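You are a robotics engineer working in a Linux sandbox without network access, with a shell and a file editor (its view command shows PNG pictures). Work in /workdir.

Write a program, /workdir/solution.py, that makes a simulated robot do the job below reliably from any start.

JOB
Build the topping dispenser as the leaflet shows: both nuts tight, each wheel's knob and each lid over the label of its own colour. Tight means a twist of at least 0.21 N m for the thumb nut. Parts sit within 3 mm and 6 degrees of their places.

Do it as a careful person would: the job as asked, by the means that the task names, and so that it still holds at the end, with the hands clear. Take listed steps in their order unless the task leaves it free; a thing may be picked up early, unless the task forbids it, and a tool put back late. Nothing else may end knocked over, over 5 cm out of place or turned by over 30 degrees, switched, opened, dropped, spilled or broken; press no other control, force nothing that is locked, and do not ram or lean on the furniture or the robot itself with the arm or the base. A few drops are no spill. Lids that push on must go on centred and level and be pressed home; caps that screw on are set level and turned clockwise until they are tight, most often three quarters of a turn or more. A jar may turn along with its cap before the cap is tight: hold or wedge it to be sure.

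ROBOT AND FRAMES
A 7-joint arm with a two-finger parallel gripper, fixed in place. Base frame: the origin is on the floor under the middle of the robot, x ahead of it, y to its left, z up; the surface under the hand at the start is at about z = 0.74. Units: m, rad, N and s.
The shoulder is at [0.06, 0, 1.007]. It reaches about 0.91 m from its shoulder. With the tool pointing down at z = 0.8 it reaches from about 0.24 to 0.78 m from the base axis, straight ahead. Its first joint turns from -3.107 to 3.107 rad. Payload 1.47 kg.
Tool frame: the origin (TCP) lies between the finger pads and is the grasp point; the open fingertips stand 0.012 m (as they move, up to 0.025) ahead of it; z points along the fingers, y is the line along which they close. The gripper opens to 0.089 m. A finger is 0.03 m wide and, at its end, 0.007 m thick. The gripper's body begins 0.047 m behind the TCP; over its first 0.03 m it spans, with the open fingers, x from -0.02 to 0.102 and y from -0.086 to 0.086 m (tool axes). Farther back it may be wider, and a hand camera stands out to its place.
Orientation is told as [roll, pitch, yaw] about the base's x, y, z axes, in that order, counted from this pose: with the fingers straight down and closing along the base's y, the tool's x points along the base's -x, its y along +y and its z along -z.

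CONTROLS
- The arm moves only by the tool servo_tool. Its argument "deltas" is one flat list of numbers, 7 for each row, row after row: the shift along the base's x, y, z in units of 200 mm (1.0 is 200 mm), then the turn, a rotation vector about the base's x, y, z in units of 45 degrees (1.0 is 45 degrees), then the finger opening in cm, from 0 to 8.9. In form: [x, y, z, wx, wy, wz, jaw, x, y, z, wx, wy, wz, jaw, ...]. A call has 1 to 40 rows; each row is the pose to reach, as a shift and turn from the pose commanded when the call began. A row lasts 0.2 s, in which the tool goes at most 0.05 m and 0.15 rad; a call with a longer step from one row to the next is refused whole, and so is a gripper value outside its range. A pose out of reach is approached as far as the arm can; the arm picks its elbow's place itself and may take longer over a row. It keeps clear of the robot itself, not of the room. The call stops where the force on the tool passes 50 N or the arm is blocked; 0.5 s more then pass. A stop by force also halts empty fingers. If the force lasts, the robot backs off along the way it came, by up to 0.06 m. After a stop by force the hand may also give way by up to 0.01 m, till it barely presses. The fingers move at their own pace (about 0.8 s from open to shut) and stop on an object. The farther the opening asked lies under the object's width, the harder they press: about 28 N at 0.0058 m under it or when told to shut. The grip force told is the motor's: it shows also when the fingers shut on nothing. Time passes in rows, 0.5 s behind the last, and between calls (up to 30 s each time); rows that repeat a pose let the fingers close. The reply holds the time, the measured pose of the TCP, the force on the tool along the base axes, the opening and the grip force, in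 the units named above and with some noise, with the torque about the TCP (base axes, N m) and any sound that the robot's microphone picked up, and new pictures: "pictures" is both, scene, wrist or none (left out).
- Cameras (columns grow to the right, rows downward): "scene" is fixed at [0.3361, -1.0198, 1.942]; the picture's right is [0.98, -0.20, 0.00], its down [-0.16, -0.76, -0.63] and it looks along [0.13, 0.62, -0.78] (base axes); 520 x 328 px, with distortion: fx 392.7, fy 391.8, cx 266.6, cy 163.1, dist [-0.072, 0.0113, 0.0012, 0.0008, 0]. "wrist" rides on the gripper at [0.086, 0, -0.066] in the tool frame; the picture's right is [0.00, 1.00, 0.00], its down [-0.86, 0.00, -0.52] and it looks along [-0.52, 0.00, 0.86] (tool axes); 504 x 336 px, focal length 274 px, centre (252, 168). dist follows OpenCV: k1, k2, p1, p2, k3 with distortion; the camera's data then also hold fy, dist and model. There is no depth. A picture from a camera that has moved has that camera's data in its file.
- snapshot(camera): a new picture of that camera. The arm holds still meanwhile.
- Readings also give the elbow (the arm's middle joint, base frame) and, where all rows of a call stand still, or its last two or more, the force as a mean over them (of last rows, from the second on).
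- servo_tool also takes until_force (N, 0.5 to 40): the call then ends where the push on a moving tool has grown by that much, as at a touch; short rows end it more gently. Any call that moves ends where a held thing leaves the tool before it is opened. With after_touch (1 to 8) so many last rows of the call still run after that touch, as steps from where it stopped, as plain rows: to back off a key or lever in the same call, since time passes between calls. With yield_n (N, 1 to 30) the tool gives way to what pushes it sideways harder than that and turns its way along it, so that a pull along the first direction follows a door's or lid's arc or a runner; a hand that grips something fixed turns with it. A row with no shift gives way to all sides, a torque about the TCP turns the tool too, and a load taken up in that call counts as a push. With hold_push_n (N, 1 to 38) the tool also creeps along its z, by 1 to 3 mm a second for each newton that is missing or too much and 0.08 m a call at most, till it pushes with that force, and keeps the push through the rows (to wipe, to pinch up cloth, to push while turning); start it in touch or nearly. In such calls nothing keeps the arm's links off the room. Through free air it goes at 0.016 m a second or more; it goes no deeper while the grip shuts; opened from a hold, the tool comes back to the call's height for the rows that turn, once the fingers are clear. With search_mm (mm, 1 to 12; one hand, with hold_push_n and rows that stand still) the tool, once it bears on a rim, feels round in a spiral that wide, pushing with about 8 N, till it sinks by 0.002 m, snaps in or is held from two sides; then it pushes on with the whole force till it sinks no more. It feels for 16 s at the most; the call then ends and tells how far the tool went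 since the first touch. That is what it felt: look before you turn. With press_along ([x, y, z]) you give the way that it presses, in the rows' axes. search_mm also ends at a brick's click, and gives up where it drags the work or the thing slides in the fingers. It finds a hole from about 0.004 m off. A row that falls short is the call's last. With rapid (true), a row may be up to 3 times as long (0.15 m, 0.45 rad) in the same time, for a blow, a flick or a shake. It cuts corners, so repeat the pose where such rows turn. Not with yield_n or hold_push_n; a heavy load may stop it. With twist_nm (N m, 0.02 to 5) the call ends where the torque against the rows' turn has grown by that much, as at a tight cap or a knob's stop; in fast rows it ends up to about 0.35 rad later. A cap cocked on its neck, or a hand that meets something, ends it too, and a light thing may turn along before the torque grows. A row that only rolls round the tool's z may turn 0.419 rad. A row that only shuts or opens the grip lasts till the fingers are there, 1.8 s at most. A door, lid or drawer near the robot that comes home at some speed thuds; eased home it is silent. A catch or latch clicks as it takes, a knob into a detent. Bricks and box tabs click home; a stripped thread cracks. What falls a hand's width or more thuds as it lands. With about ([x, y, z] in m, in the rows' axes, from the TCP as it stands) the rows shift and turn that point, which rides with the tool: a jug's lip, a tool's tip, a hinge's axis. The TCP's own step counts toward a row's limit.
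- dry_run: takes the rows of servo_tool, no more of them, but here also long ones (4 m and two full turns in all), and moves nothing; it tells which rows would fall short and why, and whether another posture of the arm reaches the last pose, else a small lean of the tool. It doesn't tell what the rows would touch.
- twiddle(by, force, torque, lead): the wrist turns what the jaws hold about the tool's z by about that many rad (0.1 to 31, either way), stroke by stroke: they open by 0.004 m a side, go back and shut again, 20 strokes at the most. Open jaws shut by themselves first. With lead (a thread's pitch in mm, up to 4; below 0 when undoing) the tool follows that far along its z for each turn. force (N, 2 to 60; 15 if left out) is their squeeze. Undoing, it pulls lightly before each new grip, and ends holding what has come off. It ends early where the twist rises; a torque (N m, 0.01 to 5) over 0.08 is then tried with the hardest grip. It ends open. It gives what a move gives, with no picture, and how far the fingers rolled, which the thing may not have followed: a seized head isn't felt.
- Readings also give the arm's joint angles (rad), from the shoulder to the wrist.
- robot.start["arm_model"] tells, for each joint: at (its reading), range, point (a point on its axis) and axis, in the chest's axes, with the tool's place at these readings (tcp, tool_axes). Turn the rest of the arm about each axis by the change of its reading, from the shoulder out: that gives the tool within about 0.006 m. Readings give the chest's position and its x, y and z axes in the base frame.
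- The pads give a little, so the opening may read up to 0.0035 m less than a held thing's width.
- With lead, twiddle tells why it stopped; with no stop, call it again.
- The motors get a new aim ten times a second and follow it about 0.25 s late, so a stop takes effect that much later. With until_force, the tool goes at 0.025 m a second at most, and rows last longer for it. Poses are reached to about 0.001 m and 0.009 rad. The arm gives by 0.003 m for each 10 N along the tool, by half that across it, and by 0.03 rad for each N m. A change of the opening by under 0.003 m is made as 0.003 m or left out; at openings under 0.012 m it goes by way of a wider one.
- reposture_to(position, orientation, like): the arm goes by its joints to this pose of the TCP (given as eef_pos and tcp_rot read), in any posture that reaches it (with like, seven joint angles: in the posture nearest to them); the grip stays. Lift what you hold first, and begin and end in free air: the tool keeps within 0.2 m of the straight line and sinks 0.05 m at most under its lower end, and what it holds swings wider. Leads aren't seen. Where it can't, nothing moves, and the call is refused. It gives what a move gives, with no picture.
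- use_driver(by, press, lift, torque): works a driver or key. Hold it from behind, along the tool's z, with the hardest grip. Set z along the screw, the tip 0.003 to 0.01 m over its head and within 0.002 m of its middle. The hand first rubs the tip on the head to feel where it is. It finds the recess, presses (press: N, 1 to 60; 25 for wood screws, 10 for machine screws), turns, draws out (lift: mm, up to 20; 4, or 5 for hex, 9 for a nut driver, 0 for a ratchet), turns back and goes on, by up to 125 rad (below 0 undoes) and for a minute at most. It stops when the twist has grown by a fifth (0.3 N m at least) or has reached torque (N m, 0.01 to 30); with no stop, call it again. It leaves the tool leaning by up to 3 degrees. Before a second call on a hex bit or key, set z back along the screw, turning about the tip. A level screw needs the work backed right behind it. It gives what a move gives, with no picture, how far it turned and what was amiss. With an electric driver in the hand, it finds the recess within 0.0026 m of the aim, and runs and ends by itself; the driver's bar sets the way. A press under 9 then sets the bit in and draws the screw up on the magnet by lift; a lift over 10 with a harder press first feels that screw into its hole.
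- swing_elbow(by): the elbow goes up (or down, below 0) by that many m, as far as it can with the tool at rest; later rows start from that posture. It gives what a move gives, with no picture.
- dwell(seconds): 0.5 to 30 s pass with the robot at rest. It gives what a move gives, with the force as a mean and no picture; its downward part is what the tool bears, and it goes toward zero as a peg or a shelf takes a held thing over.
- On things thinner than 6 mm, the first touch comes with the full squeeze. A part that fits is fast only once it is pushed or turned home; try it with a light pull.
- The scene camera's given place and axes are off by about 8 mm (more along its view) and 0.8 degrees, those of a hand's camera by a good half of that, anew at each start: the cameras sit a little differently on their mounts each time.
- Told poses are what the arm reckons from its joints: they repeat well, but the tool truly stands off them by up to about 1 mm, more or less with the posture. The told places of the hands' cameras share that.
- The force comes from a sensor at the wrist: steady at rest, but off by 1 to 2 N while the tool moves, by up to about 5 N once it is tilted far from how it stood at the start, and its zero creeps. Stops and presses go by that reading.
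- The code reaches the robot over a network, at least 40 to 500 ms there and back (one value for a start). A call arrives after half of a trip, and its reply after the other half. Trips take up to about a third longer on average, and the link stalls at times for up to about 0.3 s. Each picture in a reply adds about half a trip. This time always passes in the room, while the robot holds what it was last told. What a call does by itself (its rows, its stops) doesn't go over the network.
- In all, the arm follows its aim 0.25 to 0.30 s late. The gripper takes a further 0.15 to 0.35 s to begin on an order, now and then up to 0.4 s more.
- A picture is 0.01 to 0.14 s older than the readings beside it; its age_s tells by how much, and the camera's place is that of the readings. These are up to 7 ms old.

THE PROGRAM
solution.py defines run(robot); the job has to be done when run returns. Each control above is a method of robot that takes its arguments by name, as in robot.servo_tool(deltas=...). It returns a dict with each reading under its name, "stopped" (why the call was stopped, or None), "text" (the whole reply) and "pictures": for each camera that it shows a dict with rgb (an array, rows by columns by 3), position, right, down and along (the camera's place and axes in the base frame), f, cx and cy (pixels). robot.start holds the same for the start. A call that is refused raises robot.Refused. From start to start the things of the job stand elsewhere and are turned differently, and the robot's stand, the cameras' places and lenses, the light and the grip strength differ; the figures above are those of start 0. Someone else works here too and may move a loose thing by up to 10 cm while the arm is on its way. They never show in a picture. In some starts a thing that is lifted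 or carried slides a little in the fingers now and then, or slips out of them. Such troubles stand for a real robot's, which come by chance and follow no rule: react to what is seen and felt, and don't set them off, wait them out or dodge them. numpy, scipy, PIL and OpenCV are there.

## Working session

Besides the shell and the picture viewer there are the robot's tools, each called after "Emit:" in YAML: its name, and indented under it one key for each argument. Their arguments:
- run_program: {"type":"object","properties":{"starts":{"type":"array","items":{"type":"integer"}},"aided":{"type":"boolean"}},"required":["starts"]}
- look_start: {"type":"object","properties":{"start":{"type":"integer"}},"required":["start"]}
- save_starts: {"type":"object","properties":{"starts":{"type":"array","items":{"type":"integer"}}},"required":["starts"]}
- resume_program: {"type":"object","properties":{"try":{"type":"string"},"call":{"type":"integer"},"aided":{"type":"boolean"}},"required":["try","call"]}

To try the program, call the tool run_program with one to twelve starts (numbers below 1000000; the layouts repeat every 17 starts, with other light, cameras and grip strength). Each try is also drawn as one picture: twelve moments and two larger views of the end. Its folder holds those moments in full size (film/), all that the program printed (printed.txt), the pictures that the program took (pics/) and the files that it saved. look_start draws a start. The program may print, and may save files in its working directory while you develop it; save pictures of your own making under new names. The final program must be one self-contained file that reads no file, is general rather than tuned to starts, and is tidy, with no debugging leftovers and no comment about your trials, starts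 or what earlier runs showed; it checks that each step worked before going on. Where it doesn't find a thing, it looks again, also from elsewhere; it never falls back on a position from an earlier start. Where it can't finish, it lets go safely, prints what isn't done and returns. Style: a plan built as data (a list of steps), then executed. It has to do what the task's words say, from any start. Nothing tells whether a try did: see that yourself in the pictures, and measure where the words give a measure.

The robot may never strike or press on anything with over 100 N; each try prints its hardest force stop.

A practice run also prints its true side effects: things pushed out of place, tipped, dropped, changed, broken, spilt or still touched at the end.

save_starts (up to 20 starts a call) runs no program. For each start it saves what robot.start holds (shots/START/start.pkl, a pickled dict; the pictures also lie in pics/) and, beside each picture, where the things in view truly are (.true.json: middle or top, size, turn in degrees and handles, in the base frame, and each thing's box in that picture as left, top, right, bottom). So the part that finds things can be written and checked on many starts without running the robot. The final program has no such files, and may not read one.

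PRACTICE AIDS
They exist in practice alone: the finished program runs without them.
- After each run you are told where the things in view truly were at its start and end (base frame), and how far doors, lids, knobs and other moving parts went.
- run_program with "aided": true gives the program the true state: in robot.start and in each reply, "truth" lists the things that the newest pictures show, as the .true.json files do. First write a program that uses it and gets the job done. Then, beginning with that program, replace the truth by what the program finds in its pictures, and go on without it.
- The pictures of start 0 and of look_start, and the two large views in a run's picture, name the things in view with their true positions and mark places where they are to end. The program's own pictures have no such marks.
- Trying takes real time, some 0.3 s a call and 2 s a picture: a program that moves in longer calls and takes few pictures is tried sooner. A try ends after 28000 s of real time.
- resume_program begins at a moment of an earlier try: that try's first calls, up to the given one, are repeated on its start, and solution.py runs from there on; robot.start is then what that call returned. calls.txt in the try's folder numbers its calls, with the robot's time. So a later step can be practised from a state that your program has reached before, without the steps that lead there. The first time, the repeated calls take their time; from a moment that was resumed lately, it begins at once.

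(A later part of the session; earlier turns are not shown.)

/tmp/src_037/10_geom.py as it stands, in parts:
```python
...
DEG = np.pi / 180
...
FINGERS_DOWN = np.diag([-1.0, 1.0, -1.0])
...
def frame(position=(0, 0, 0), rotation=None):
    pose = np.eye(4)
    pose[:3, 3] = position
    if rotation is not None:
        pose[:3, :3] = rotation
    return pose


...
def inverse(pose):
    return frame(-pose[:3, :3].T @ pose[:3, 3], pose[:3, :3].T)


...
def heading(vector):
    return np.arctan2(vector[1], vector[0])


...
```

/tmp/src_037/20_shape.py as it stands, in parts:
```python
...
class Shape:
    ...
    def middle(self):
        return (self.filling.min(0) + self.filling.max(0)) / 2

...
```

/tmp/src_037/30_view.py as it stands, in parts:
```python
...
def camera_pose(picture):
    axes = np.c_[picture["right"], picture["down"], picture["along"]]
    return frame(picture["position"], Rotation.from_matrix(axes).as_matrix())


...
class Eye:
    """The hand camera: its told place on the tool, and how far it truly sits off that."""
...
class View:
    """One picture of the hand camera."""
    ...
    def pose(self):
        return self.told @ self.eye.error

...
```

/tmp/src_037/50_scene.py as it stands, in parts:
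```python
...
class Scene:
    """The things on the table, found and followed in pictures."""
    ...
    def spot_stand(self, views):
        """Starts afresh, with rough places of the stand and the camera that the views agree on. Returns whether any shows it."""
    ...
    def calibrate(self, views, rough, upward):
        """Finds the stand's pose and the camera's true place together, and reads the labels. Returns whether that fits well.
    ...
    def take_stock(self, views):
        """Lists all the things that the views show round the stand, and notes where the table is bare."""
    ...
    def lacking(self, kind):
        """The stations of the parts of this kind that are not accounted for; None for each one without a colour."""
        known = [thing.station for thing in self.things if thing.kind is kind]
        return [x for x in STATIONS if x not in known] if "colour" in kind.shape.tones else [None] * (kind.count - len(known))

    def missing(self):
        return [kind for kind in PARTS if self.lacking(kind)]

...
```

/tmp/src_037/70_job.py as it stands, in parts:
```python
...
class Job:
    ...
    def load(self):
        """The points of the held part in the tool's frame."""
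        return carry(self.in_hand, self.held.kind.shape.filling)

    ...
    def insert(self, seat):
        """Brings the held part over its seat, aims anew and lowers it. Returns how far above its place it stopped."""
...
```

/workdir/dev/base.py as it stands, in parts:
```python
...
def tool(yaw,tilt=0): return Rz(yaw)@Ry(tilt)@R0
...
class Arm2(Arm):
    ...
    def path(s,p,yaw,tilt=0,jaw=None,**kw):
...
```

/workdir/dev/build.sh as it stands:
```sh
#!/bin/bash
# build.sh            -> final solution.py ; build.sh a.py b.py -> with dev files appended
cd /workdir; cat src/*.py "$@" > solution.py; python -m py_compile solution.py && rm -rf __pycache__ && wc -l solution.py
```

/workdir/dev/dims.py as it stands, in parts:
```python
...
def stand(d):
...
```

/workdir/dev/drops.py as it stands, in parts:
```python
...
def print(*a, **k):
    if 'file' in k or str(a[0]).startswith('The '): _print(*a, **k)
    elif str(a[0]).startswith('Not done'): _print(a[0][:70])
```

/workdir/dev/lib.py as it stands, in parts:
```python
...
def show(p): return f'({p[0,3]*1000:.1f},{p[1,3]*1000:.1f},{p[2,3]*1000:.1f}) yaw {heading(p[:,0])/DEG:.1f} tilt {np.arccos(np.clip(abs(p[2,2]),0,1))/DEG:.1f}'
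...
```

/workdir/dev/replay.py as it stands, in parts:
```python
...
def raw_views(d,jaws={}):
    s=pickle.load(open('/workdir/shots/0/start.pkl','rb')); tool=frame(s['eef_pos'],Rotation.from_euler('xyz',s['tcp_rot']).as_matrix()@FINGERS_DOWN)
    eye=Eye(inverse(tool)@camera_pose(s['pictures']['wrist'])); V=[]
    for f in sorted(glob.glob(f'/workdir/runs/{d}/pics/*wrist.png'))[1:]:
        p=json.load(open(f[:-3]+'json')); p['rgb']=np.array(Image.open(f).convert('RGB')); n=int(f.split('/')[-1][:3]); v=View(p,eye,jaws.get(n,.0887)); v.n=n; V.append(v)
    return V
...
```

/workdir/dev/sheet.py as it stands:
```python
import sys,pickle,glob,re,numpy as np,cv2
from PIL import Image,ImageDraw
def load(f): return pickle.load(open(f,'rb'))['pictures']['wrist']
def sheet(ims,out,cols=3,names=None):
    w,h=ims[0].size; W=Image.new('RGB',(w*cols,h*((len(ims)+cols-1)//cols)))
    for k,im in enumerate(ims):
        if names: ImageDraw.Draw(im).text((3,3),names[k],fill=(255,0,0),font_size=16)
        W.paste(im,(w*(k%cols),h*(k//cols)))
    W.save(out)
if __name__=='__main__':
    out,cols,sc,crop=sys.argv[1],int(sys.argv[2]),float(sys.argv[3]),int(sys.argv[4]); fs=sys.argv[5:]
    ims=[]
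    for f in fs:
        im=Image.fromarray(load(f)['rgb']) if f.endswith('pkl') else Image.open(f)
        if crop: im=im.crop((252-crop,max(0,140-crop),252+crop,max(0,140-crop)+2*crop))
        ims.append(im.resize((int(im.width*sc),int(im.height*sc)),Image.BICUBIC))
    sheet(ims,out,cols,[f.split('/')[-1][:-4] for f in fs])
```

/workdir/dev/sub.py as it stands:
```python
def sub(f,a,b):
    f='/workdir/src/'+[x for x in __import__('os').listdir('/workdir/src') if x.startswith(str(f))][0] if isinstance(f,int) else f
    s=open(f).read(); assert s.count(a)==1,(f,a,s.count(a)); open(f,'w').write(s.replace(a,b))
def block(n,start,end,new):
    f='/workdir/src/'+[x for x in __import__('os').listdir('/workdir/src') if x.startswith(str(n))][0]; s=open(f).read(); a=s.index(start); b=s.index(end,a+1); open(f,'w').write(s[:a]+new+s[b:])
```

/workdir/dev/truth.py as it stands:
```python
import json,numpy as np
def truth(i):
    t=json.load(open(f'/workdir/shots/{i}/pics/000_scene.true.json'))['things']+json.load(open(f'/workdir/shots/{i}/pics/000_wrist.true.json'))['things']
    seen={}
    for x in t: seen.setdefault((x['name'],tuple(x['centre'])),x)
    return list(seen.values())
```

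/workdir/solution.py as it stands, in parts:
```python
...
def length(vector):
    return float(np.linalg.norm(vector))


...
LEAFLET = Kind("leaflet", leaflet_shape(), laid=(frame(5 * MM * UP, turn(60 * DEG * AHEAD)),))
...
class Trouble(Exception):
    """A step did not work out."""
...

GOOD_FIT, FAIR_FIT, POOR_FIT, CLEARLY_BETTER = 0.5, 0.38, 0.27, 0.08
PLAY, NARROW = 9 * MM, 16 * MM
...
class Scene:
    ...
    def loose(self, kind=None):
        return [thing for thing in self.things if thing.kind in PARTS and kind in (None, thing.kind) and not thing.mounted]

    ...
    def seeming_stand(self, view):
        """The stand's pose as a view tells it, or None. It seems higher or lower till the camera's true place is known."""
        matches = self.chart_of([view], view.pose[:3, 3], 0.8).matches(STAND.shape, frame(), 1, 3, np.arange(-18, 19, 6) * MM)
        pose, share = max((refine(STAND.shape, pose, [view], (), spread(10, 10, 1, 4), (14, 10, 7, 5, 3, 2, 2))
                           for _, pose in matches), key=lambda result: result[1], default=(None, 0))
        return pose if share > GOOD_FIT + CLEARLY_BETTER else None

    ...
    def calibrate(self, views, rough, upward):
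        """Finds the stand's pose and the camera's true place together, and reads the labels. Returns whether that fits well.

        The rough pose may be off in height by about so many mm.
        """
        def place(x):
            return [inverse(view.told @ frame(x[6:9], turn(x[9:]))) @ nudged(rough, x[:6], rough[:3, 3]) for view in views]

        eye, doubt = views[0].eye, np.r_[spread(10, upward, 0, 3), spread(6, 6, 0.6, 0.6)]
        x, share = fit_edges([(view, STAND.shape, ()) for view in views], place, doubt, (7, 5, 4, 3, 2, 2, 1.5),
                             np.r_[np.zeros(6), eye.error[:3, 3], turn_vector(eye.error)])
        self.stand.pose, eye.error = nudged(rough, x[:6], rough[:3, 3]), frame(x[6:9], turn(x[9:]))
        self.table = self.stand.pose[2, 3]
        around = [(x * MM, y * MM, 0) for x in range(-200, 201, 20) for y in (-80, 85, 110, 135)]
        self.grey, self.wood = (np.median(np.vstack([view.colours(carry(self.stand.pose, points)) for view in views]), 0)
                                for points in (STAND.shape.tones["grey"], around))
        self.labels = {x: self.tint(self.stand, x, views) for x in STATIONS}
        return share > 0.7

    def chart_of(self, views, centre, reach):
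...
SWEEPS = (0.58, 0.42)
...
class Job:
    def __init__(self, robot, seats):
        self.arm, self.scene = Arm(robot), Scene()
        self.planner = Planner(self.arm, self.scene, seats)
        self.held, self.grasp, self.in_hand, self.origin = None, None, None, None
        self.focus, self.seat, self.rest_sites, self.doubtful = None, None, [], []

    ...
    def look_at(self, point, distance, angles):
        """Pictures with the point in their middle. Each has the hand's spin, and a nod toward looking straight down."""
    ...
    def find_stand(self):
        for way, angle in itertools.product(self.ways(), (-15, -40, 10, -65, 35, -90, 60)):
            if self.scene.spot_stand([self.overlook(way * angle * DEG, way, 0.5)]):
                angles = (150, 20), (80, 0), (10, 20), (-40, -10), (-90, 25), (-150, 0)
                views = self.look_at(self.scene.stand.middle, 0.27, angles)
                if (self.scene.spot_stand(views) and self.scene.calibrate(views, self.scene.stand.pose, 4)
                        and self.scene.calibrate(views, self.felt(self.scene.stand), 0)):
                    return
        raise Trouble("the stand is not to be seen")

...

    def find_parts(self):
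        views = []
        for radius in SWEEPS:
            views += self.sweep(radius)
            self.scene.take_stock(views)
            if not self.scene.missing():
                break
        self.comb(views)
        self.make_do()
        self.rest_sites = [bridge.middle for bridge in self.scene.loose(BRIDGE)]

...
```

View /workdir/v/raw.png

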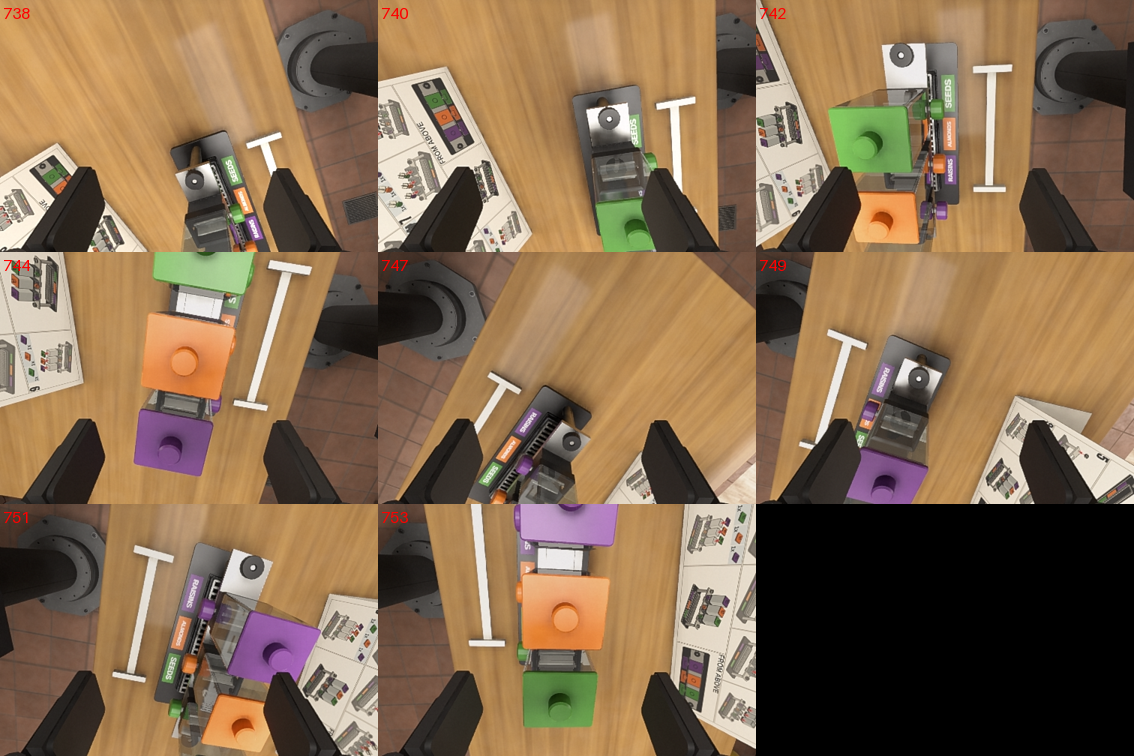

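```bash
cd /workdir; cat > /tmp/t17.py <<'EOF'
import sys; sys.path.insert(0,'/workdir/dev')
from replay import *
V=raw_views('037_start1017'); print([v.n for v in V[:40]])
sc=Scene(); print(sc.spot_stand(V[1:7]), sc.calibrate(V[1:7],sc.stand.pose,0), show(sc.stand.pose), V[0].eye.error[:3,3]*1000, sc.grey, sc.wood)
for k in (19,31):
    sc.take_stock(V[7:k]); print('missing',[(x.name,sc.lacking(x)) for x in sc.missing()])
print([(t.kind.name,t.station,(t.middle[:2]*1000).round().tolist()) for t in sc.things])
pickle.dump([(t.kind.name,t.pose,t.station,t.mounted) for t in sc.things],open('/tmp/1017.pkl','wb'))
EOF
OMP_NUM_THREADS=1 python /tmp/t17.py
```

```text
[5, 8, 10, 13, 16, 18, 21, 30, 32, 35, 37, 40, 42, 47, 52, 54, 57, 59, 62, 65, 67, 69, 72, 74, 76, 82, 84, 86, 89, 91, 93, 96, 98, 100, 103, 106, 108, 110, 113, 116]
True True (578.1,-48.4,740.0) yaw -102.2 tilt 0.0 [ 2.872  1.741 -0.115] [81.  76.5 75. ] [166. 125.  80.]
missing [('hopper', [None]), ('chute', [None]), ('lid', [-80, 0]), ('paddle wheel', [-80, 80])]
missing [('paddle wheel', [80])]
[('stand', None, [578.0, -48.0]), ('leaflet', None, [939.0, -164.0]), ('bridge plate', None, [456.0, -19.0]), ('grate', None, [691.0, -428.0]), ('crumb tray', None, [516.0, -385.0]), ('hopper', None, [870.0, 310.0]), ('hopper', None, [731.0, 292.0]), ('hopper', None, [746.0, 107.0]), ('chute', None, [524.0, 410.0]), ('chute', None, [658.0, 204.0]), ('chute', None, [558.0, 243.0]), ('lid', -80, [732.0, -50.0]), ('lid', 0, [629.0, 339.0]), ('lid', 80, [834.0, 191.0]), ('paddle wheel', -80, [417.0, -339.0]), ('paddle wheel', 0, [372.0, -446.0]), ('thumb nut', None, [712.0, -215.0]), ('thumb nut', None, [773.0, 31.0])]
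```

```bash
cd /workdir; cat > dev/t_roll.py <<'EOF'
"""stand yaw per layout: six close views alone, and with the first sweep"""
import sys; sys.path.insert(0,'/workdir/dev')
from lib import *
s=pickle.load(open('/workdir/shots/0/start.pkl','rb')); tool=frame(s['eef_pos'],Rotation.from_euler('xyz',s['tcp_rot']).as_matrix()@FINGERS_DOWN)
def first_views(d):
    eye=Eye(inverse(tool)@camera_pose(s['pictures']['wrist'])); V=[]
    for f in sorted(glob.glob(f'{d}/pics/*wrist.png'))[1:60]:
        p=json.load(open(f[:-3]+'json')); p['rgb']=np.array(Image.open(f).convert('RGB')); V.append(View(p,eye,.0887))
        z=''.join('h' if v.tool[2,3]>1.035 else 'l' for v in V)
        if z.endswith('l'*6+'h'*12): return V[-18:-12],V[-12:]
if __name__=='__main__':
    D=sorted(glob.glob('/workdir/runs/03[3457]_*'),key=lambda d:int(d.split('start')[1])%17)
    for lay in range(int(sys.argv[1]),17,2):
        a,b,r=[],[],[]
        for d in D:
            if int(d.split('start')[1])%17!=lay or not (got:=first_views(d)): continue
            close,sweep=got; sc=Scene(); sc.spot_stand(close); sc.calibrate(close,sc.stand.pose,0); a.append(heading(sc.stand.pose[:,0])/DEG)
            ok=sc.calibrate(close+sweep,sc.stand.pose,0); b.append(heading(sc.stand.pose[:,0])/DEG); r.append('+' if ok else '-')
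        print(lay,np.round(a,1),np.round(b,1),''.join(r),flush=True)
EOF
export OMP_NUM_THREADS=1; (python dev/t_roll.py 0 > /tmp/s0.txt 2>&1 & python dev/t_roll.py 1 > /tmp/s1.txt 2>&1; wait); sort -n /tmp/s0.txt /tmp/s1.txt
```

```text
0 [-79.6 -79.7 -80.3] [-79.7 -79.6 -79.7] +++
1 [-85.4 -86.  -85.7] [-85.7 -85.7 -85.8] +++
2 [-77.3 -77.7] [-77.6 -77.5] ++
3 [-93.3 -93.8 -94. ] [-93.3 -93.3 -93.5] +++
4 [-93.  -92.5 -92.9] [-92.7 -92.8 -92.8] +++
5 [-89.  -88.3 -88.8] [-88.8 -88.7 -88.7] +++
6 [-93.1 -93.5 -93.8] [-93.4 -93.3 -93.5] +++
7 [-97.7 -97.8 -98. ] [-97.9 -97.9 -97.9] +++
8 [-89.8 -90. ] [-90.  -90.1] ++
9 [-78.4 -78.7] [-78.9 -78.9] ++
10 [-132.7 -132.4 -132.1 -132.4] [-132.3 -132.4 -132.4 -132.5] ++++
11 [ -99.4 -100. ] [-100. -100.] ++
12 [-81.2 -80.3] [-80.5 -80.5] ++
13 [-142.9 -142.5 -143.2] [-142.8 -142.8 -142.8] +++
14 [-101.3 -100.6 -102.2] [-101. -101. -101.] +++
15 [-100.5 -100.3 -100.1] [-100.1 -100.1 -100.2] +++
16 [-96.3 -96.3 -96.5 -96.3] [-96.5 -96.5 -96.5 -96.4] ++++
```

```bash
cd /workdir && python - <<'EOF'
import sys; sys.path.insert(0,'dev')
from sub import *
sub(50,"        return share > 0.7\n","        return share > SURE_FIT\n")
sub(50,"        return pose if share > GOOD_FIT + CLEARLY_BETTER else None","        return pose if share > SURE_FIT else None")
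sub(50,"GOOD_FIT, FAIR_FIT, POOR_FIT, CLEARLY_BETTER = 0.5,","SURE_FIT, GOOD_FIT, FAIR_FIT, POOR_FIT, CLEARLY_BETTER = 0.62, 0.5,")
sub(70,"self.focus, self.seat, self.rest_sites, self.doubtful = None, None, [], []","self.focus, self.seat, self.stand_views, self.rest_sites, self.doubtful = None, None, [], [], []")
sub(70,"                views = self.look_at(self.scene.stand.middle, 0.27, angles)","                self.stand_views = views = self.look_at(self.scene.stand.middle, 0.27, angles)")
sub(70,'''    def find_parts(self):
        views = []
        for radius in SWEEPS:
            views += self.sweep(radius)
''','''    def find_parts(self):
        """Sweeps the table. The views with the stand off their middle also tell its turn from the camera's roll."""
        views = []
        for radius in SWEEPS:
            views += self.sweep(radius)
            if not self.scene.calibrate(self.stand_views + views, self.scene.stand.pose, 0):
                self.find_stand()
                raise Trouble("the stand was not where it had been")
''')
EOF
cat > dev/t_stock.py <<'EOF'
import sys; sys.path.insert(0,'/workdir/dev')
from t_roll import *
D=sorted(glob.glob('/workdir/runs/03[3457]_*'))
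for lay in range(int(sys.argv[1]),17,2):
    out=[]; ref=None
    for d in D:
        n=int(d.split('start')[1])
        if n%17!=lay or not (got:=first_views(d)): continue
        close,sweep=got; sc=Scene(); ok=sc.spot_stand(close) and sc.calibrate(close,sc.stand.pose,0) and sc.calibrate(close+sweep,sc.stand.pose,0)
        sc.take_stock(sweep); ref=ref or sc.loose()
        far=max(min([length(t.middle-o.middle) for o in ref if o.kind is t.kind and o.station==t.station],default=0) for t in sc.loose())
        out.append(f"{n}{'' if ok else '!'} {far*1000:.0f}mm {','.join(k.name for k in sc.missing())}{'' if any(t.kind is LEAFLET for t in sc.things) else ' NOLEAF'}")
    print(lay,' | '.join(out),flush=True)
EOF
export OMP_NUM_THREADS=1; (timeout 570 python dev/t_stock.py 0 > /tmp/s0.txt 2>&1 & timeout 570 python dev/t_stock.py 1 > /tmp/s1.txt 2>&1; wait); sort -n /tmp/s0.txt /tmp/s1.txt
```

```text
0 714 0mm  | 901 2mm  | 1003 1mm 
1 715 0mm  | 800 1mm  | 902 3mm 
2 801 0mm  | 1005 1mm 
3 700 0mm  | 904 2mm  | 1006 2mm 
4 701 0mm  | 803 1mm  | 905 2mm 
5 702 0mm  | 804 2mm  | 1008 1mm 
6 703 0mm  | 907 4mm  | 1009 2mm 
7 704 0mm  | 806 1mm  | 908 0mm 
8 807 0mm  | 1011 2mm 
9 808 0mm  | 1012 1mm 
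10 707 0mm  | 809 4mm  | 911 4mm  | 1013 3mm 
11 810 0mm  | 912 2mm 
12 913 0mm paddle wheel | 1015 2mm paddle wheel
13 710 0mm  | 812 2mm  | 914 2mm 
14 711 0mm  | 813 1mm  | 1017 1mm 
15 712 0mm  | 916 3mm  | 1018 1mm 
```

```bash
cd /workdir && awk 'length>130' src/*.py; python dev/arity.py; dev/build.sh; diff /tmp/final_037.py solution.py | grep '^[<>]' | cut -c1-140
```

```text
ARITY 1266 self.chart.layers.clear()
unused ['run']
unknown set()
undefined set()
2260 solution.py
< GOOD_FIT, FAIR_FIT, POOR_FIT, CLEARLY_BETTER = 0.5, 0.38, 0.27, 0.08
> SURE_FIT, GOOD_FIT, FAIR_FIT, POOR_FIT, CLEARLY_BETTER = 0.62, 0.5, 0.38, 0.27, 0.08
<         return pose if share > GOOD_FIT + CLEARLY_BETTER else None
>         return pose if share > SURE_FIT else None
<         return share > 0.7
>         return share > SURE_FIT
<         self.focus, self.seat, self.rest_sites, self.doubtful = None, None, [], []
>         self.focus, self.seat, self.stand_views, self.rest_sites, self.doubtful = None, None, [], [], []
<                 views = self.look_at(self.scene.stand.middle, 0.27, angles)
>                 self.stand_views = views = self.look_at(self.scene.stand.middle, 0.27, angles)
>         """Sweeps the table. The views with the stand off their middle also tell its turn from the camera's roll."""
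>             if not self.scene.calibrate(self.stand_views + views, self.scene.stand.pose, 0):
>                 self.find_stand()
>                 raise Trouble("the stand was not where it had been")
```

Emit:
run_program:
  starts: [1106,1107,1109,1110,1112,1114,1115,1116,1117,1118,1119,1121]

```text
start 1106: the program ran to its end; ended at 2270 s after 707 calls; force stops 0; side effects: none; picture: runs/038_start1106/film.png
truly, at the start (base frame, m): dispenser stand middle [0.502, -0.023, 0.801], turned -86.0 degrees; crumb tray middle [0.488, -0.381, 0.748], turned -83.0 degrees; tray grate middle [0.751, -0.398, 0.749], turned 76.0 degrees; bridge plate middle [0.384, -0.046, 0.756], turned -85.0 degrees; chute middle [0.737, 0.346, 0.77], turned -58.0 degrees; purple paddle wheel middle [0.383, -0.387, 0.757], turned -92.0 degrees; hopper middle [0.645, 0.211, 0.789], turned 138.0 degrees; purple hopper lid middle [0.65, 0.046, 0.752], turned -121.0 degrees; chute middle [0.485, 0.396, 0.77], turned -169.0 degrees; orange paddle wheel middle [0.391, -0.496, 0.757], turned 45.0 degrees; hopper middle [0.558, 0.296, 0.789], turned -81.0 degrees; orange hopper lid middle [0.343, 0.386, 0.752], turned -146.0 degrees; chute middle [0.363, 0.18, 0.77], turned -107.0 degrees; green paddle wheel middle [0.367, -0.277, 0.757], turned 161.0 degrees; hopper middle [0.53, 0.208, 0.789], turned 162.0 degrees; green hopper lid middle [0.34, 0.298, 0.752], turned -85.0 degrees
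truly, at the end (base frame, m): dispenser stand middle [0.501, -0.023, 0.801], turned -86.0 degrees; crumb tray middle [0.51, -0.023, 0.762], turned -86.0 degrees; tray grate middle [0.51, -0.022, 0.767], turned 94.0 degrees; bridge plate middle [0.51, -0.022, 0.844], turned -86.0 degrees; chute middle [0.515, -0.101, 0.856], turned -86.0 degrees; purple paddle wheel middle [0.495, 0.058, 0.872], turned -86.0 degrees; hopper middle [0.504, 0.058, 0.927], turned 94.0 degrees; purple hopper lid middle [0.504, 0.059, 0.981], turned 94.0 degrees; chute middle [0.504, 0.058, 0.856], turned 94.0 degrees; orange paddle wheel middle [0.5, -0.021, 0.872], turned -86.0 degrees; hopper middle [0.51, -0.021, 0.927], turned -86.0 degrees; orange hopper lid middle [0.509, -0.021, 0.981], turned 94.0 degrees; chute middle [0.51, -0.021, 0.856], turned -86.0 degrees; green paddle wheel middle [0.506, -0.101, 0.872], turned -86.0 degrees; hopper middle [0.515, -0.101, 0.927], turned 94.0 degrees; green hopper lid middle [0.515, -0.1, 0.981], turned -86.0 degrees
mount the crumb tray: the part slipped out of the fingers
mount the left thumb nut: the part slipped out of the fingers
mount the right hopper: the part slipped out of the fingers
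The dispenser is built.

start 1107: the program ran to its end; ended at 1258 s after 380 calls; force stops 0; side effects: none; picture: runs/038_start1107/film.png
truly, at the start (base frame, m): dispenser stand middle [0.592, -0.021, 0.801], turned -78.0 degrees; crumb tray middle [0.621, -0.402, 0.748], turned -78.0 degrees; tray grate middle [0.748, -0.346, 0.749], turned 110.0 degrees; bridge plate middle [0.442, -0.083, 0.756], turned -84.0 degrees; chute middle [0.501, 0.201, 0.77], turned -55.0 degrees; purple paddle wheel middle [0.514, -0.382, 0.757], turned -58.0 degrees; hopper middle [0.733, 0.317, 0.789], turned 175.0 degrees; purple hopper lid middle [0.421, 0.15, 0.752], turned 1.0 degrees; chute middle [0.621, 0.374, 0.77], turned -168.0 degrees; orange paddle wheel middle [0.491, -0.486, 0.757], turned 29.0 degrees; hopper middle [0.379, 0.291, 0.789], turned 5.0 degrees; orange hopper lid middle [0.706, 0.42, 0.752], turned -10.0 degrees; chute middle [0.702, 0.159, 0.77], turned -167.0 degrees; green paddle wheel middle [0.5, -0.298, 0.757], turned -92.0 degrees; hopper middle [0.605, 0.231, 0.789], turned -150.0 degrees; green hopper lid middle [0.464, 0.387, 0.752], turned -79.0 degrees
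truly, at the end (base frame, m): dispenser stand middle [0.592, -0.021, 0.801], turned -78.0 degrees; crumb tray middle [0.6, -0.019, 0.762], turned -78.0 degrees; tray grate middle [0.6, -0.019, 0.767], turned 103.0 degrees; bridge plate middle [0.601, -0.019, 0.844], turned -78.0 degrees; chute middle [0.618, -0.098, 0.856], turned -78.0 degrees; purple paddle wheel middle [0.573, 0.057, 0.872], turned -78.0 degrees; hopper middle [0.618, -0.098, 0.927], turned 102.0 degrees; purple hopper lid middle [0.583, 0.058, 0.981], turned -77.0 degrees; chute middle [0.583, 0.059, 0.856], turned 102.0 degrees; orange paddle wheel middle [0.592, -0.021, 0.872], turned -76.0 degrees; hopper middle [0.6, -0.019, 0.927], turned -76.0 degrees; orange hopper lid middle [0.6, -0.019, 0.981], turned -75.0 degrees; chute middle [0.6, -0.019, 0.856], turned 104.0 degrees; green paddle wheel middle [0.608, -0.099, 0.872], turned -78.0 degrees; hopper middle [0.583, 0.058, 0.927], turned -77.0 degrees; green hopper lid middle [0.618, -0.098, 0.981], turned -78.0 degrees
The dispenser is built.

start 1109: the program ran to its end; ended at 1236 s after 401 calls; force stops 0; side effects: none; picture: runs/038_start1109/film.png
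truly, at the start (base frame, m): dispenser stand middle [0.448, -0.324, 0.801], turned -93.0 degrees; crumb tray middle [0.397, -0.636, 0.748], turned -95.0 degrees; tray grate middle [0.48, -0.637, 0.749], turned -94.0 degrees; bridge plate middle [0.321, -0.306, 0.756], turned 84.0 degrees; chute middle [0.444, 0.161, 0.77], turned -84.0 degrees; purple paddle wheel middle [0.555, -0.662, 0.757], turned -14.0 degrees; hopper middle [0.59, 0.018, 0.789], turned 157.0 degrees; purple hopper lid middle [0.306, -0.084, 0.752], turned 179.0 degrees; chute middle [0.676, 0.12, 0.77], turned -55.0 degrees; orange paddle wheel middle [0.266, -0.674, 0.757], turned 60.0 degrees; hopper middle [0.59, -0.185, 0.789], turned 7.0 degrees; orange hopper lid middle [0.477, -0.015, 0.752], turned -101.0 degrees; chute middle [0.57, -0.077, 0.77], turned -1.0 degrees; green paddle wheel middle [0.312, -0.55, 0.757], turned -48.0 degrees; hopper middle [0.584, -0.314, 0.789], turned -131.0 degrees; green hopper lid middle [0.347, 0.035, 0.752], turned -141.0 degrees
truly, at the end (base frame, m): dispenser stand middle [0.448, -0.324, 0.801], turned -93.0 degrees; crumb tray middle [0.456, -0.324, 0.762], turned -93.0 degrees; tray grate middle [0.456, -0.323, 0.767], turned -93.0 degrees; bridge plate middle [0.456, -0.325, 0.844], turned 87.0 degrees; chute middle [0.46, -0.245, 0.856], turned -93.0 degrees; purple paddle wheel middle [0.451, -0.244, 0.872], turned -93.0 degrees; hopper middle [0.46, -0.244, 0.927], turned 87.0 degrees; purple hopper lid middle [0.46, -0.244, 0.981], turned 87.0 degrees; chute middle [0.456, -0.324, 0.856], turned -93.0 degrees; orange paddle wheel middle [0.446, -0.324, 0.872], turned -93.0 degrees; hopper middle [0.456, -0.324, 0.927], turned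 -92.0 degrees; orange hopper lid middle [0.456, -0.324, 0.981], turned -92.0 degrees; chute middle [0.452, -0.404, 0.856], turned 87.0 degrees; green paddle wheel middle [0.443, -0.404, 0.872], turned -93.0 degrees; hopper middle [0.452, -0.405, 0.927], turned 87.0 degrees; green hopper lid middle [0.453, -0.405, 0.981], turned 87.0 degrees
The dispenser is built.

start 1110: the program ran to its end; ended at 1256 s after 381 calls; force stops 0; side effects: none; picture: runs/038_start1110/film.png
truly, at the start (base frame, m): dispenser stand middle [0.569, 0.089, 0.801], turned -89.0 degrees; crumb tray middle [0.589, -0.253, 0.748], turned -86.0 degrees; tray grate middle [0.772, -0.286, 0.749], turned 173.0 degrees; bridge plate middle [0.407, 0.061, 0.756], turned -82.0 degrees; chute middle [0.345, 0.475, 0.77], turned 47.0 degrees; purple paddle wheel middle [0.483, -0.267, 0.757], turned 111.0 degrees; hopper middle [0.644, 0.533, 0.789], turned -173.0 degrees; purple hopper lid middle [0.37, 0.29, 0.752], turned 142.0 degrees; chute middle [0.385, 0.388, 0.77], turned 11.0 degrees; orange paddle wheel middle [0.482, -0.419, 0.757], turned -167.0 degrees; hopper middle [0.754, 0.348, 0.789], turned 25.0 degrees; orange hopper lid middle [0.553, 0.486, 0.752], turned 34.0 degrees; chute middle [0.695, 0.169, 0.77], turned 163.0 degrees; green paddle wheel middle [0.462, -0.152, 0.757], turned -112.0 degrees; hopper middle [0.636, 0.366, 0.789], turned -112.0 degrees; green hopper lid middle [0.479, 0.326, 0.752], turned 57.0 degrees
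truly, at the end (base frame, m): dispenser stand middle [0.569, 0.089, 0.801], turned -89.0 degrees; crumb tray middle [0.576, 0.088, 0.762], turned -89.0 degrees; tray grate middle [0.576, 0.089, 0.767], turned 91.0 degrees; bridge plate middle [0.577, 0.088, 0.844], turned -89.0 degrees; chute middle [0.578, 0.008, 0.856], turned -87.0 degrees; purple paddle wheel middle [0.567, 0.168, 0.872], turned -89.0 degrees; hopper middle [0.579, 0.009, 0.927], turned 93.0 degrees; purple hopper lid middle [0.576, 0.168, 0.981], turned 91.0 degrees; chute middle [0.576, 0.168, 0.856], turned -89.0 degrees; orange paddle wheel middle [0.568, 0.088, 0.872], turned -89.0 degrees; hopper middle [0.576, 0.168, 0.927], turned 91.0 degrees; orange hopper lid middle [0.577, 0.088, 0.981], turned -89.0 degrees; chute middle [0.577, 0.089, 0.856], turned 91.0 degrees; green paddle wheel middle [0.569, 0.007, 0.872], turned -88.0 degrees; hopper middle [0.577, 0.088, 0.927], turned -89.0 degrees; green hopper lid middle [0.578, 0.008, 0.981], turned 93.0 degrees
The dispenser is built.

start 1112: the program ran to its end; ended at 1240 s after 409 calls; force stops 0; side effects: none; picture: runs/038_start1112/film.png
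truly, at the start (base frame, m): dispenser stand middle [0.574, 0.067, 0.801], turned -98.0 degrees; crumb tray middle [0.569, -0.305, 0.748], turned -90.0 degrees; tray grate middle [0.762, -0.288, 0.749], turned -11.0 degrees; bridge plate middle [0.425, 0.077, 0.756], turned -92.0 degrees; chute middle [0.498, 0.455, 0.77], turned 75.0 degrees; purple paddle wheel middle [0.434, -0.289, 0.757], turned -95.0 degrees; hopper middle [0.701, 0.404, 0.789], turned -174.0 degrees; purple hopper lid middle [0.761, 0.276, 0.752], turned 141.0 degrees; chute middle [0.448, 0.383, 0.77], turned -100.0 degrees; orange paddle wheel middle [0.451, -0.437, 0.757], turned 148.0 degrees; hopper middle [0.583, 0.417, 0.789], turned 97.0 degrees; orange hopper lid middle [0.812, 0.384, 0.752], turned -90.0 degrees; chute middle [0.464, 0.285, 0.77], turned -91.0 degrees; green paddle wheel middle [0.479, -0.19, 0.757], turned 164.0 degrees; hopper middle [0.553, 0.299, 0.789], turned -87.0 degrees; green hopper lid middle [0.757, 0.107, 0.752], turned -16.0 degrees
truly, at the end (base frame, m): dispenser stand middle [0.574, 0.067, 0.801], turned -98.0 degrees; crumb tray middle [0.582, 0.065, 0.762], turned -98.0 degrees; tray grate middle [0.582, 0.065, 0.767], turned 82.0 degrees; bridge plate middle [0.582, 0.065, 0.844], turned -98.0 degrees; chute middle [0.582, 0.066, 0.856], turned -98.0 degrees; purple paddle wheel middle [0.584, 0.147, 0.872], turned -98.0 degrees; hopper middle [0.571, -0.013, 0.927], turned -98.0 degrees; purple hopper lid middle [0.593, 0.144, 0.981], turned -98.0 degrees; chute middle [0.593, 0.145, 0.856], turned -98.0 degrees; orange paddle wheel middle [0.573, 0.067, 0.872], turned -98.0 degrees; hopper middle [0.593, 0.145, 0.927], turned 82.0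 degrees; orange hopper lid middle [0.581, 0.067, 0.981], turned -98.0 degrees; chute middle [0.571, -0.013, 0.856], turned 82.0 degrees; green paddle wheel middle [0.562, -0.012, 0.872], turned -98.0 degrees; hopper middle [0.582, 0.066, 0.927], turned -98.0 degrees; green hopper lid middle [0.571, -0.013, 0.981], turned -97.0 degrees
The dispenser is built.

start 1114: the program ran to its end; ended at 1313 s after 409 calls; force stops 0; side effects: none; picture: runs/038_start1114/film.png
truly, at the start (base frame, m): dispenser stand middle [0.571, 0.134, 0.801], turned -79.0 degrees; crumb tray middle [0.572, -0.19, 0.748], turned -90.0 degrees; tray grate middle [0.729, -0.185, 0.749], turned 135.0 degrees; bridge plate middle [0.386, 0.224, 0.756], turned -78.0 degrees; chute middle [0.365, 0.46, 0.77], turned 24.0 degrees; purple paddle wheel middle [0.429, -0.22, 0.757], turned -80.0 degrees; hopper middle [0.661, 0.609, 0.789], turned 97.0 degrees; purple hopper lid middle [0.701, 0.436, 0.752], turned -113.0 degrees; chute middle [0.469, 0.365, 0.77], turned -154.0 degrees; orange paddle wheel middle [0.475, -0.345, 0.757], turned 152.0 degrees; hopper middle [0.469, 0.47, 0.789], turned 10.0 degrees; orange hopper lid middle [0.495, 0.561, 0.752], turned -95.0 degrees; chute middle [0.39, 0.562, 0.77], turned -35.0 degrees; green paddle wheel middle [0.441, -0.056, 0.757], turned 2.0 degrees; hopper middle [0.564, 0.407, 0.789], turned -16.0 degrees; green hopper lid middle [0.706, 0.338, 0.752], turned -162.0 degrees
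truly, at the end (base frame, m): dispenser stand middle [0.571, 0.134, 0.801], turned -79.0 degrees; crumb tray middle [0.579, 0.135, 0.762], turned -79.0 degrees; tray grate middle [0.579, 0.136, 0.767], turned 101.0 degrees; bridge plate middle [0.579, 0.136, 0.844], turned -79.0 degrees; chute middle [0.579, 0.136, 0.856], turned -79.0 degrees; purple paddle wheel middle [0.554, 0.213, 0.872], turned -79.0 degrees; hopper middle [0.594, 0.058, 0.927], turned 101.0 degrees; purple hopper lid middle [0.563, 0.215, 0.981], turned -79.0 degrees; chute middle [0.594, 0.058, 0.856], turned 101.0 degrees; orange paddle wheel middle [0.57, 0.135, 0.872], turned -79.0 degrees; hopper middle [0.563, 0.215, 0.927], turned -79.0 degrees; orange hopper lid middle [0.578, 0.137, 0.981], turned -79.0 degrees; chute middle [0.563, 0.215, 0.856], turned -79.0 degrees; green paddle wheel middle [0.585, 0.056, 0.872], turned -79.0 degrees; hopper middle [0.578, 0.137, 0.927], turned -79.0 degrees; green hopper lid middle [0.594, 0.058, 0.981], turned -79.0 degrees
The dispenser is built.

start 1115: the program ran to its end; ended at 1713 s after 536 calls; force stops 0; side effects: none; picture: runs/038_start1115/film.png
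truly, at the start (base frame, m): dispenser stand middle [0.501, -0.221, 0.801], turned -132.0 degrees; crumb tray middle [0.326, -0.501, 0.748], turned -126.0 degrees; tray grate middle [0.406, -0.558, 0.749], turned 53.0 degrees; bridge plate middle [0.358, -0.154, 0.755], turned -146.0 degrees; chute middle [0.881, -0.021, 0.77], turned 0.0 degrees; purple paddle wheel middle [0.252, -0.41, 0.757], turned -157.0 degrees; hopper middle [0.81, 0.067, 0.789], turned -88.0 degrees; purple hopper lid middle [0.661, -0.28, 0.752], turned 68.0 degrees; chute middle [0.508, 0.061, 0.77], turned -8.0 degrees; orange paddle wheel middle [0.174, -0.341, 0.757], turned 127.0 degrees; hopper middle [0.83, -0.167, 0.789], turned 14.0 degrees; orange hopper lid middle [0.699, 0.184, 0.752], turned 163.0 degrees; chute middle [0.584, 0.004, 0.77], turned -117.0 degrees; green paddle wheel middle [0.541, -0.421, 0.757], turned 44.0 degrees; hopper middle [0.753, -0.059, 0.789], turned 6.0 degrees; green hopper lid middle [0.628, 0.115, 0.752], turned -117.0 degrees
truly, at the end (base frame, m): dispenser stand middle [0.5, -0.221, 0.801], turned -133.0 degrees; crumb tray middle [0.506, -0.226, 0.762], turned -133.0 degrees; tray grate middle [0.506, -0.226, 0.767], turned 48.0 degrees; bridge plate middle [0.506, -0.227, 0.844], turned -133.0 degrees; chute middle [0.453, -0.285, 0.856], turned 48.0 degrees; purple paddle wheel middle [0.554, -0.162, 0.872], turned -133.0 degrees; hopper middle [0.453, -0.285, 0.927], turned -133.0 degrees; purple hopper lid middle [0.56, -0.168, 0.981], turned 48.0 degrees; chute middle [0.506, -0.226, 0.856], turned 47.0 degrees; orange paddle wheel middle [0.5, -0.221, 0.872], turned -133.0 degrees; hopper middle [0.56, -0.168, 0.927], turned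 47.0 degrees; orange hopper lid middle [0.506, -0.226, 0.981], turned 47.0 degrees; chute middle [0.561, -0.168, 0.856], turned -133.0 degrees; green paddle wheel middle [0.446, -0.279, 0.872], turned -132.0 degrees; hopper middle [0.506, -0.226, 0.927], turned 47.0 degrees; green hopper lid middle [0.452, -0.285, 0.981], turned -133.0 degrees
bring forward the parts behind the stand: the lid was not between the fingers
The dispenser is built.

start 1116: the program ran to its end; ended at 1218 s after 409 calls; force stops 0; side effects: none; picture: runs/038_start1116/film.png
truly, at the start (base frame, m): dispenser stand middle [0.555, -0.061, 0.801], turned -100.0 degrees; crumb tray middle [0.438, -0.396, 0.748], turned -103.0 degrees; tray grate middle [0.525, -0.426, 0.749], turned -100.0 degrees; bridge plate middle [0.406, -0.081, 0.756], turned -98.0 degrees; chute middle [0.47, 0.283, 0.77], turned 63.0 degrees; purple paddle wheel middle [0.336, -0.342, 0.757], turned -155.0 degrees; hopper middle [0.835, 0.201, 0.789], turned -101.0 degrees; purple hopper lid middle [0.6, 0.24, 0.752], turned 139.0 degrees; chute middle [0.682, 0.319, 0.77], turned 52.0 degrees; orange paddle wheel middle [0.635, -0.336, 0.757], turned -27.0 degrees; hopper middle [0.773, 0.105, 0.789], turned 144.0 degrees; orange hopper lid middle [0.864, 0.291, 0.752], turned 98.0 degrees; chute middle [0.421, 0.139, 0.77], turned 65.0 degrees; green paddle wheel middle [0.306, -0.538, 0.757], turned 138.0 degrees; hopper middle [0.67, -0.213, 0.789], turned -48.0 degrees; green hopper lid middle [0.511, 0.365, 0.752], turned 161.0 degrees
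truly, at the end (base frame, m): dispenser stand middle [0.555, -0.061, 0.801], turned -100.0 degrees; crumb tray middle [0.563, -0.063, 0.762], turned -100.0 degrees; tray grate middle [0.563, -0.062, 0.767], turned -100.0 degrees; bridge plate middle [0.563, -0.062, 0.844], turned -100.0 degrees; chute middle [0.564, -0.063, 0.856], turned 80.0 degrees; purple paddle wheel middle [0.568, 0.018, 0.872], turned -100.0 degrees; hopper middle [0.55, -0.142, 0.927], turned -100.0 degrees; purple hopper lid middle [0.577, 0.015, 0.981], turned 80.0 degrees; chute middle [0.549, -0.142, 0.856], turned 80.0 degrees; orange paddle wheel middle [0.555, -0.061, 0.872], turned -100.0 degrees; hopper middle [0.564, -0.063, 0.927], turned -100.0 degrees; orange hopper lid middle [0.564, -0.064, 0.981], turned 80.0 degrees; chute middle [0.578, 0.016, 0.856], turned 80.0 degrees; green paddle wheel middle [0.541, -0.14, 0.872], turned -100.0 degrees; hopper middle [0.577, 0.016, 0.927], turned 80.0 degrees; green hopper lid middle [0.55, -0.142, 0.981], turned 80.0 degrees
The dispenser is built.

start 1117: the program ran to its end; ended at 1393 s after 474 calls; force stops 0; side effects: none; picture: runs/038_start1117/film.png
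truly, at the start (base frame, m): dispenser stand middle [0.388, 0.289, 0.801], turned -80.0 degrees; crumb tray middle [0.454, -0.025, 0.748], turned -90.0 degrees; tray grate middle [0.648, 0.036, 0.749], turned 97.0 degrees; bridge plate middle [0.256, 0.323, 0.756], turned -78.0 degrees; chute middle [0.237, 0.604, 0.77], turned 2.0 degrees; purple paddle wheel middle [0.343, -0.042, 0.757], turned -84.0 degrees; hopper middle [0.405, 0.736, 0.789], turned 105.0 degrees; purple hopper lid middle [0.329, 0.507, 0.752], turned -78.0 degrees; chute middle [0.172, 0.525, 0.77], turned -90.0 degrees; orange paddle wheel middle [0.355, -0.19, 0.757], turned 158.0 degrees; hopper middle [0.449, 0.648, 0.789], turned -79.0 degrees; orange hopper lid middle [0.192, 0.692, 0.752], turned -107.0 degrees; chute middle [0.579, 0.397, 0.77], turned -54.0 degrees; green paddle wheel middle [0.293, 0.025, 0.757], turned -108.0 degrees; hopper middle [0.452, 0.552, 0.789], turned -73.0 degrees; green hopper lid middle [0.334, 0.627, 0.752], turned -91.0 degrees
truly, at the end (base frame, m): dispenser stand middle [0.388, 0.288, 0.801], turned -80.0 degrees; crumb tray middle [0.396, 0.29, 0.762], turned -80.0 degrees; tray grate middle [0.396, 0.29, 0.767], turned 100.0 degrees; bridge plate middle [0.396, 0.289, 0.844], turned -81.0 degrees; chute middle [0.396, 0.29, 0.856], turned -80.0 degrees; purple paddle wheel middle [0.373, 0.367, 0.872], turned -80.0 degrees; hopper middle [0.409, 0.211, 0.927], turned 99.0 degrees; purple hopper lid middle [0.382, 0.368, 0.981], turned -80.0 degrees; chute middle [0.409, 0.211, 0.856], turned -81.0 degrees; orange paddle wheel middle [0.386, 0.288, 0.872], turned -80.0 degrees; hopper middle [0.395, 0.29, 0.927], turned -80.0 degrees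; orange hopper lid middle [0.395, 0.29, 0.981], turned -80.0 degrees; chute middle [0.383, 0.369, 0.856], turned -80.0 degrees; green paddle wheel middle [0.4, 0.21, 0.872], turned -81.0 degrees; hopper middle [0.383, 0.369, 0.927], turned -80.0 degrees; green hopper lid middle [0.409, 0.21, 0.981], turned -81.0 degrees
mount the middle hopper: the hopper was not between the fingers
The dispenser is built.

start 1118: the program ran to its end; ended at 1263 s after 392 calls; force stops 0; side effects: none; picture: runs/038_start1118/film.png
truly, at the start (base frame, m): dispenser stand middle [0.343, -0.383, 0.801], turned -143.0 degrees; crumb tray middle [0.024, -0.592, 0.748], turned -142.0 degrees; tray grate middle [0.117, -0.632, 0.749], turned -146.0 degrees; bridge plate middle [0.249, -0.28, 0.756], turned -143.0 degrees; chute middle [0.759, -0.431, 0.77], turned -49.0 degrees; purple paddle wheel middle [0.042, -0.483, 0.757], turned 123.0 degrees; hopper middle [0.579, -0.027, 0.789], turned -131.0 degrees; purple hopper lid middle [0.379, -0.55, 0.752], turned 72.0 degrees; chute middle [0.5, -0.097, 0.77], turned 153.0 degrees; orange paddle wheel middle [-0.118, -0.559, 0.757], turned 157.0 degrees; hopper middle [0.645, -0.356, 0.789], turned 23.0 degrees; orange hopper lid middle [0.662, -0.158, 0.752], turned -51.0 degrees; chute middle [0.421, -0.14, 0.77], turned -135.0 degrees; green paddle wheel middle [0.027, -0.394, 0.757], turned 45.0 degrees; hopper middle [0.69, -0.258, 0.789], turned 128.0 degrees; green hopper lid middle [0.544, -0.24, 0.752], turned -9.0 degrees
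truly, at the end (base frame, m): dispenser stand middle [0.343, -0.383, 0.801], turned -143.0 degrees; crumb tray middle [0.348, -0.39, 0.762], turned -143.0 degrees; tray grate middle [0.347, -0.39, 0.767], turned -143.0 degrees; bridge plate middle [0.348, -0.39, 0.844], turned -143.0 degrees; chute middle [0.285, -0.438, 0.856], turned -143.0 degrees; purple paddle wheel middle [0.407, -0.335, 0.872], turned -143.0 degrees; hopper middle [0.348, -0.389, 0.927], turned -143.0 degrees; purple hopper lid middle [0.412, -0.341, 0.981], turned 37.0 degrees; chute middle [0.348, -0.39, 0.856], turned -143.0 degrees; orange paddle wheel middle [0.342, -0.382, 0.872], turned -143.0 degrees; hopper middle [0.285, -0.437, 0.927], turned 37.0 degrees; orange hopper lid middle [0.348, -0.389, 0.981], turned -142.0 degrees; chute middle [0.412, -0.341, 0.856], turned -143.0 degrees; hopper middle [0.412, -0.341, 0.927], turned 37.0 degrees; green hopper lid middle [0.285, -0.437, 0.981], turned 37.0 degrees; thumb nut middle [0.23, -0.479, 0.856], turned 99.0 degrees
The dispenser is built.

start 1119: the program ran to its end; ended at 1421 s after 437 calls; force stops 0; side effects: none; picture: runs/038_start1119/film.png
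truly, at the start (base frame, m): dispenser stand middle [0.579, -0.049, 0.801], turned -101.0 degrees; crumb tray middle [0.516, -0.386, 0.748], turned -106.0 degrees; tray grate middle [0.695, -0.426, 0.749], turned -11.0 degrees; bridge plate middle [0.456, -0.022, 0.756], turned -100.0 degrees; chute middle [0.524, 0.41, 0.77], turned 144.0 degrees; purple paddle wheel middle [0.415, -0.34, 0.757], turned 86.0 degrees; hopper middle [0.868, 0.314, 0.789], turned -82.0 degrees; purple hopper lid middle [0.732, -0.047, 0.752], turned 2.0 degrees; chute middle [0.659, 0.204, 0.77], turned -145.0 degrees; orange paddle wheel middle [0.373, -0.447, 0.757], turned -126.0 degrees; hopper middle [0.729, 0.293, 0.789], turned 132.0 degrees; orange hopper lid middle [0.63, 0.342, 0.752], turned -4.0 degrees; chute middle [0.558, 0.242, 0.77], turned -87.0 degrees; green paddle wheel middle [0.43, -0.27, 0.757], turned -97.0 degrees; hopper middle [0.748, 0.111, 0.789], turned 174.0 degrees; green hopper lid middle [0.834, 0.196, 0.752], turned 103.0 degrees
truly, at the end (base frame, m): dispenser stand middle [0.579, -0.049, 0.801], turned -101.0 degrees; crumb tray middle [0.587, -0.051, 0.762], turned -101.0 degrees; tray grate middle [0.587, -0.051, 0.767], turned 79.0 degrees; bridge plate middle [0.586, -0.05, 0.844], turned -101.0 degrees; chute middle [0.586, -0.05, 0.856], turned 79.0 degrees; purple paddle wheel middle [0.592, 0.03, 0.872], turned -101.0 degrees; hopper middle [0.571, -0.128, 0.927], turned -101.0 degrees; purple hopper lid middle [0.601, 0.029, 0.981], turned 79.0 degrees; chute middle [0.571, -0.128, 0.856], turned -101.0 degrees; orange paddle wheel middle [0.578, -0.048, 0.872], turned -101.0 degrees; hopper middle [0.586, -0.05, 0.927], turned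 79.0 degrees; orange hopper lid middle [0.586, -0.049, 0.981], turned -101.0 degrees; chute middle [0.602, 0.029, 0.856], turned -101.0 degrees; green paddle wheel middle [0.561, -0.127, 0.872], turned -101.0 degrees; hopper middle [0.602, 0.029, 0.927], turned -101.0 degrees; green hopper lid middle [0.571, -0.128, 0.981], turned 79.0 degrees
mount the left chute: the chute is not where it was
The dispenser is built.

start 1121: the program ran to its end; ended at 1373 s after 426 calls; force stops 0; side effects: none; picture: runs/038_start1121/film.png
truly, at the start (base frame, m): dispenser stand middle [0.588, 0.048, 0.801], turned -96.0 degrees; crumb tray middle [0.604, -0.324, 0.748], turned -70.0 degrees; tray grate middle [0.737, -0.311, 0.749], turned -79.0 degrees; bridge plate middle [0.425, 0.008, 0.756], turned -83.0 degrees; chute middle [0.431, 0.489, 0.77], turned -150.0 degrees; purple paddle wheel middle [0.428, -0.272, 0.757], turned -50.0 degrees; hopper middle [0.632, 0.426, 0.789], turned -89.0 degrees; purple hopper lid middle [0.591, 0.297, 0.752], turned -84.0 degrees; chute middle [0.417, 0.376, 0.77], turned 147.0 degrees; orange paddle wheel middle [0.463, -0.355, 0.757], turned -88.0 degrees; hopper middle [0.691, 0.33, 0.789], turned 44.0 degrees; orange hopper lid middle [0.526, 0.491, 0.752], turned 146.0 degrees; chute middle [0.418, 0.282, 0.77], turned -100.0 degrees; green paddle wheel middle [0.446, -0.459, 0.757], turned 154.0 degrees; hopper middle [0.856, 0.333, 0.789], turned 113.0 degrees; green hopper lid middle [0.515, 0.387, 0.752], turned -88.0 degrees
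truly, at the end (base frame, m): dispenser stand middle [0.587, 0.049, 0.801], turned -96.0 degrees; crumb tray middle [0.595, 0.048, 0.762], turned -96.0 degrees; tray grate middle [0.595, 0.049, 0.767], turned -96.0 degrees; bridge plate middle [0.595, 0.048, 0.844], turned -96.0 degrees; chute middle [0.587, -0.032, 0.856], turned 84.0 degrees; purple paddle wheel middle [0.594, 0.128, 0.872], turned -96.0 degrees; hopper middle [0.587, -0.032, 0.927], turned -96.0 degrees; purple hopper lid middle [0.603, 0.127, 0.981], turned -96.0 degrees; chute middle [0.603, 0.127, 0.856], turned 84.0 degrees; orange paddle wheel middle [0.587, 0.049, 0.872], turned -96.0 degrees; hopper middle [0.595, 0.048, 0.927], turned 84.0 degrees; orange hopper lid middle [0.595, 0.048, 0.981], turned 84.0 degrees; chute middle [0.596, 0.048, 0.856], turned -96.0 degrees; green paddle wheel middle [0.578, -0.031, 0.872], turned -96.0 degrees; hopper middle [0.604, 0.126, 0.927], turned 84.0 degrees; green hopper lid middle [0.587, -0.031, 0.981], turned -96.0 degrees
mount the crumb tray: the crumb tray was not between the fingers
The dispenser is built.
```

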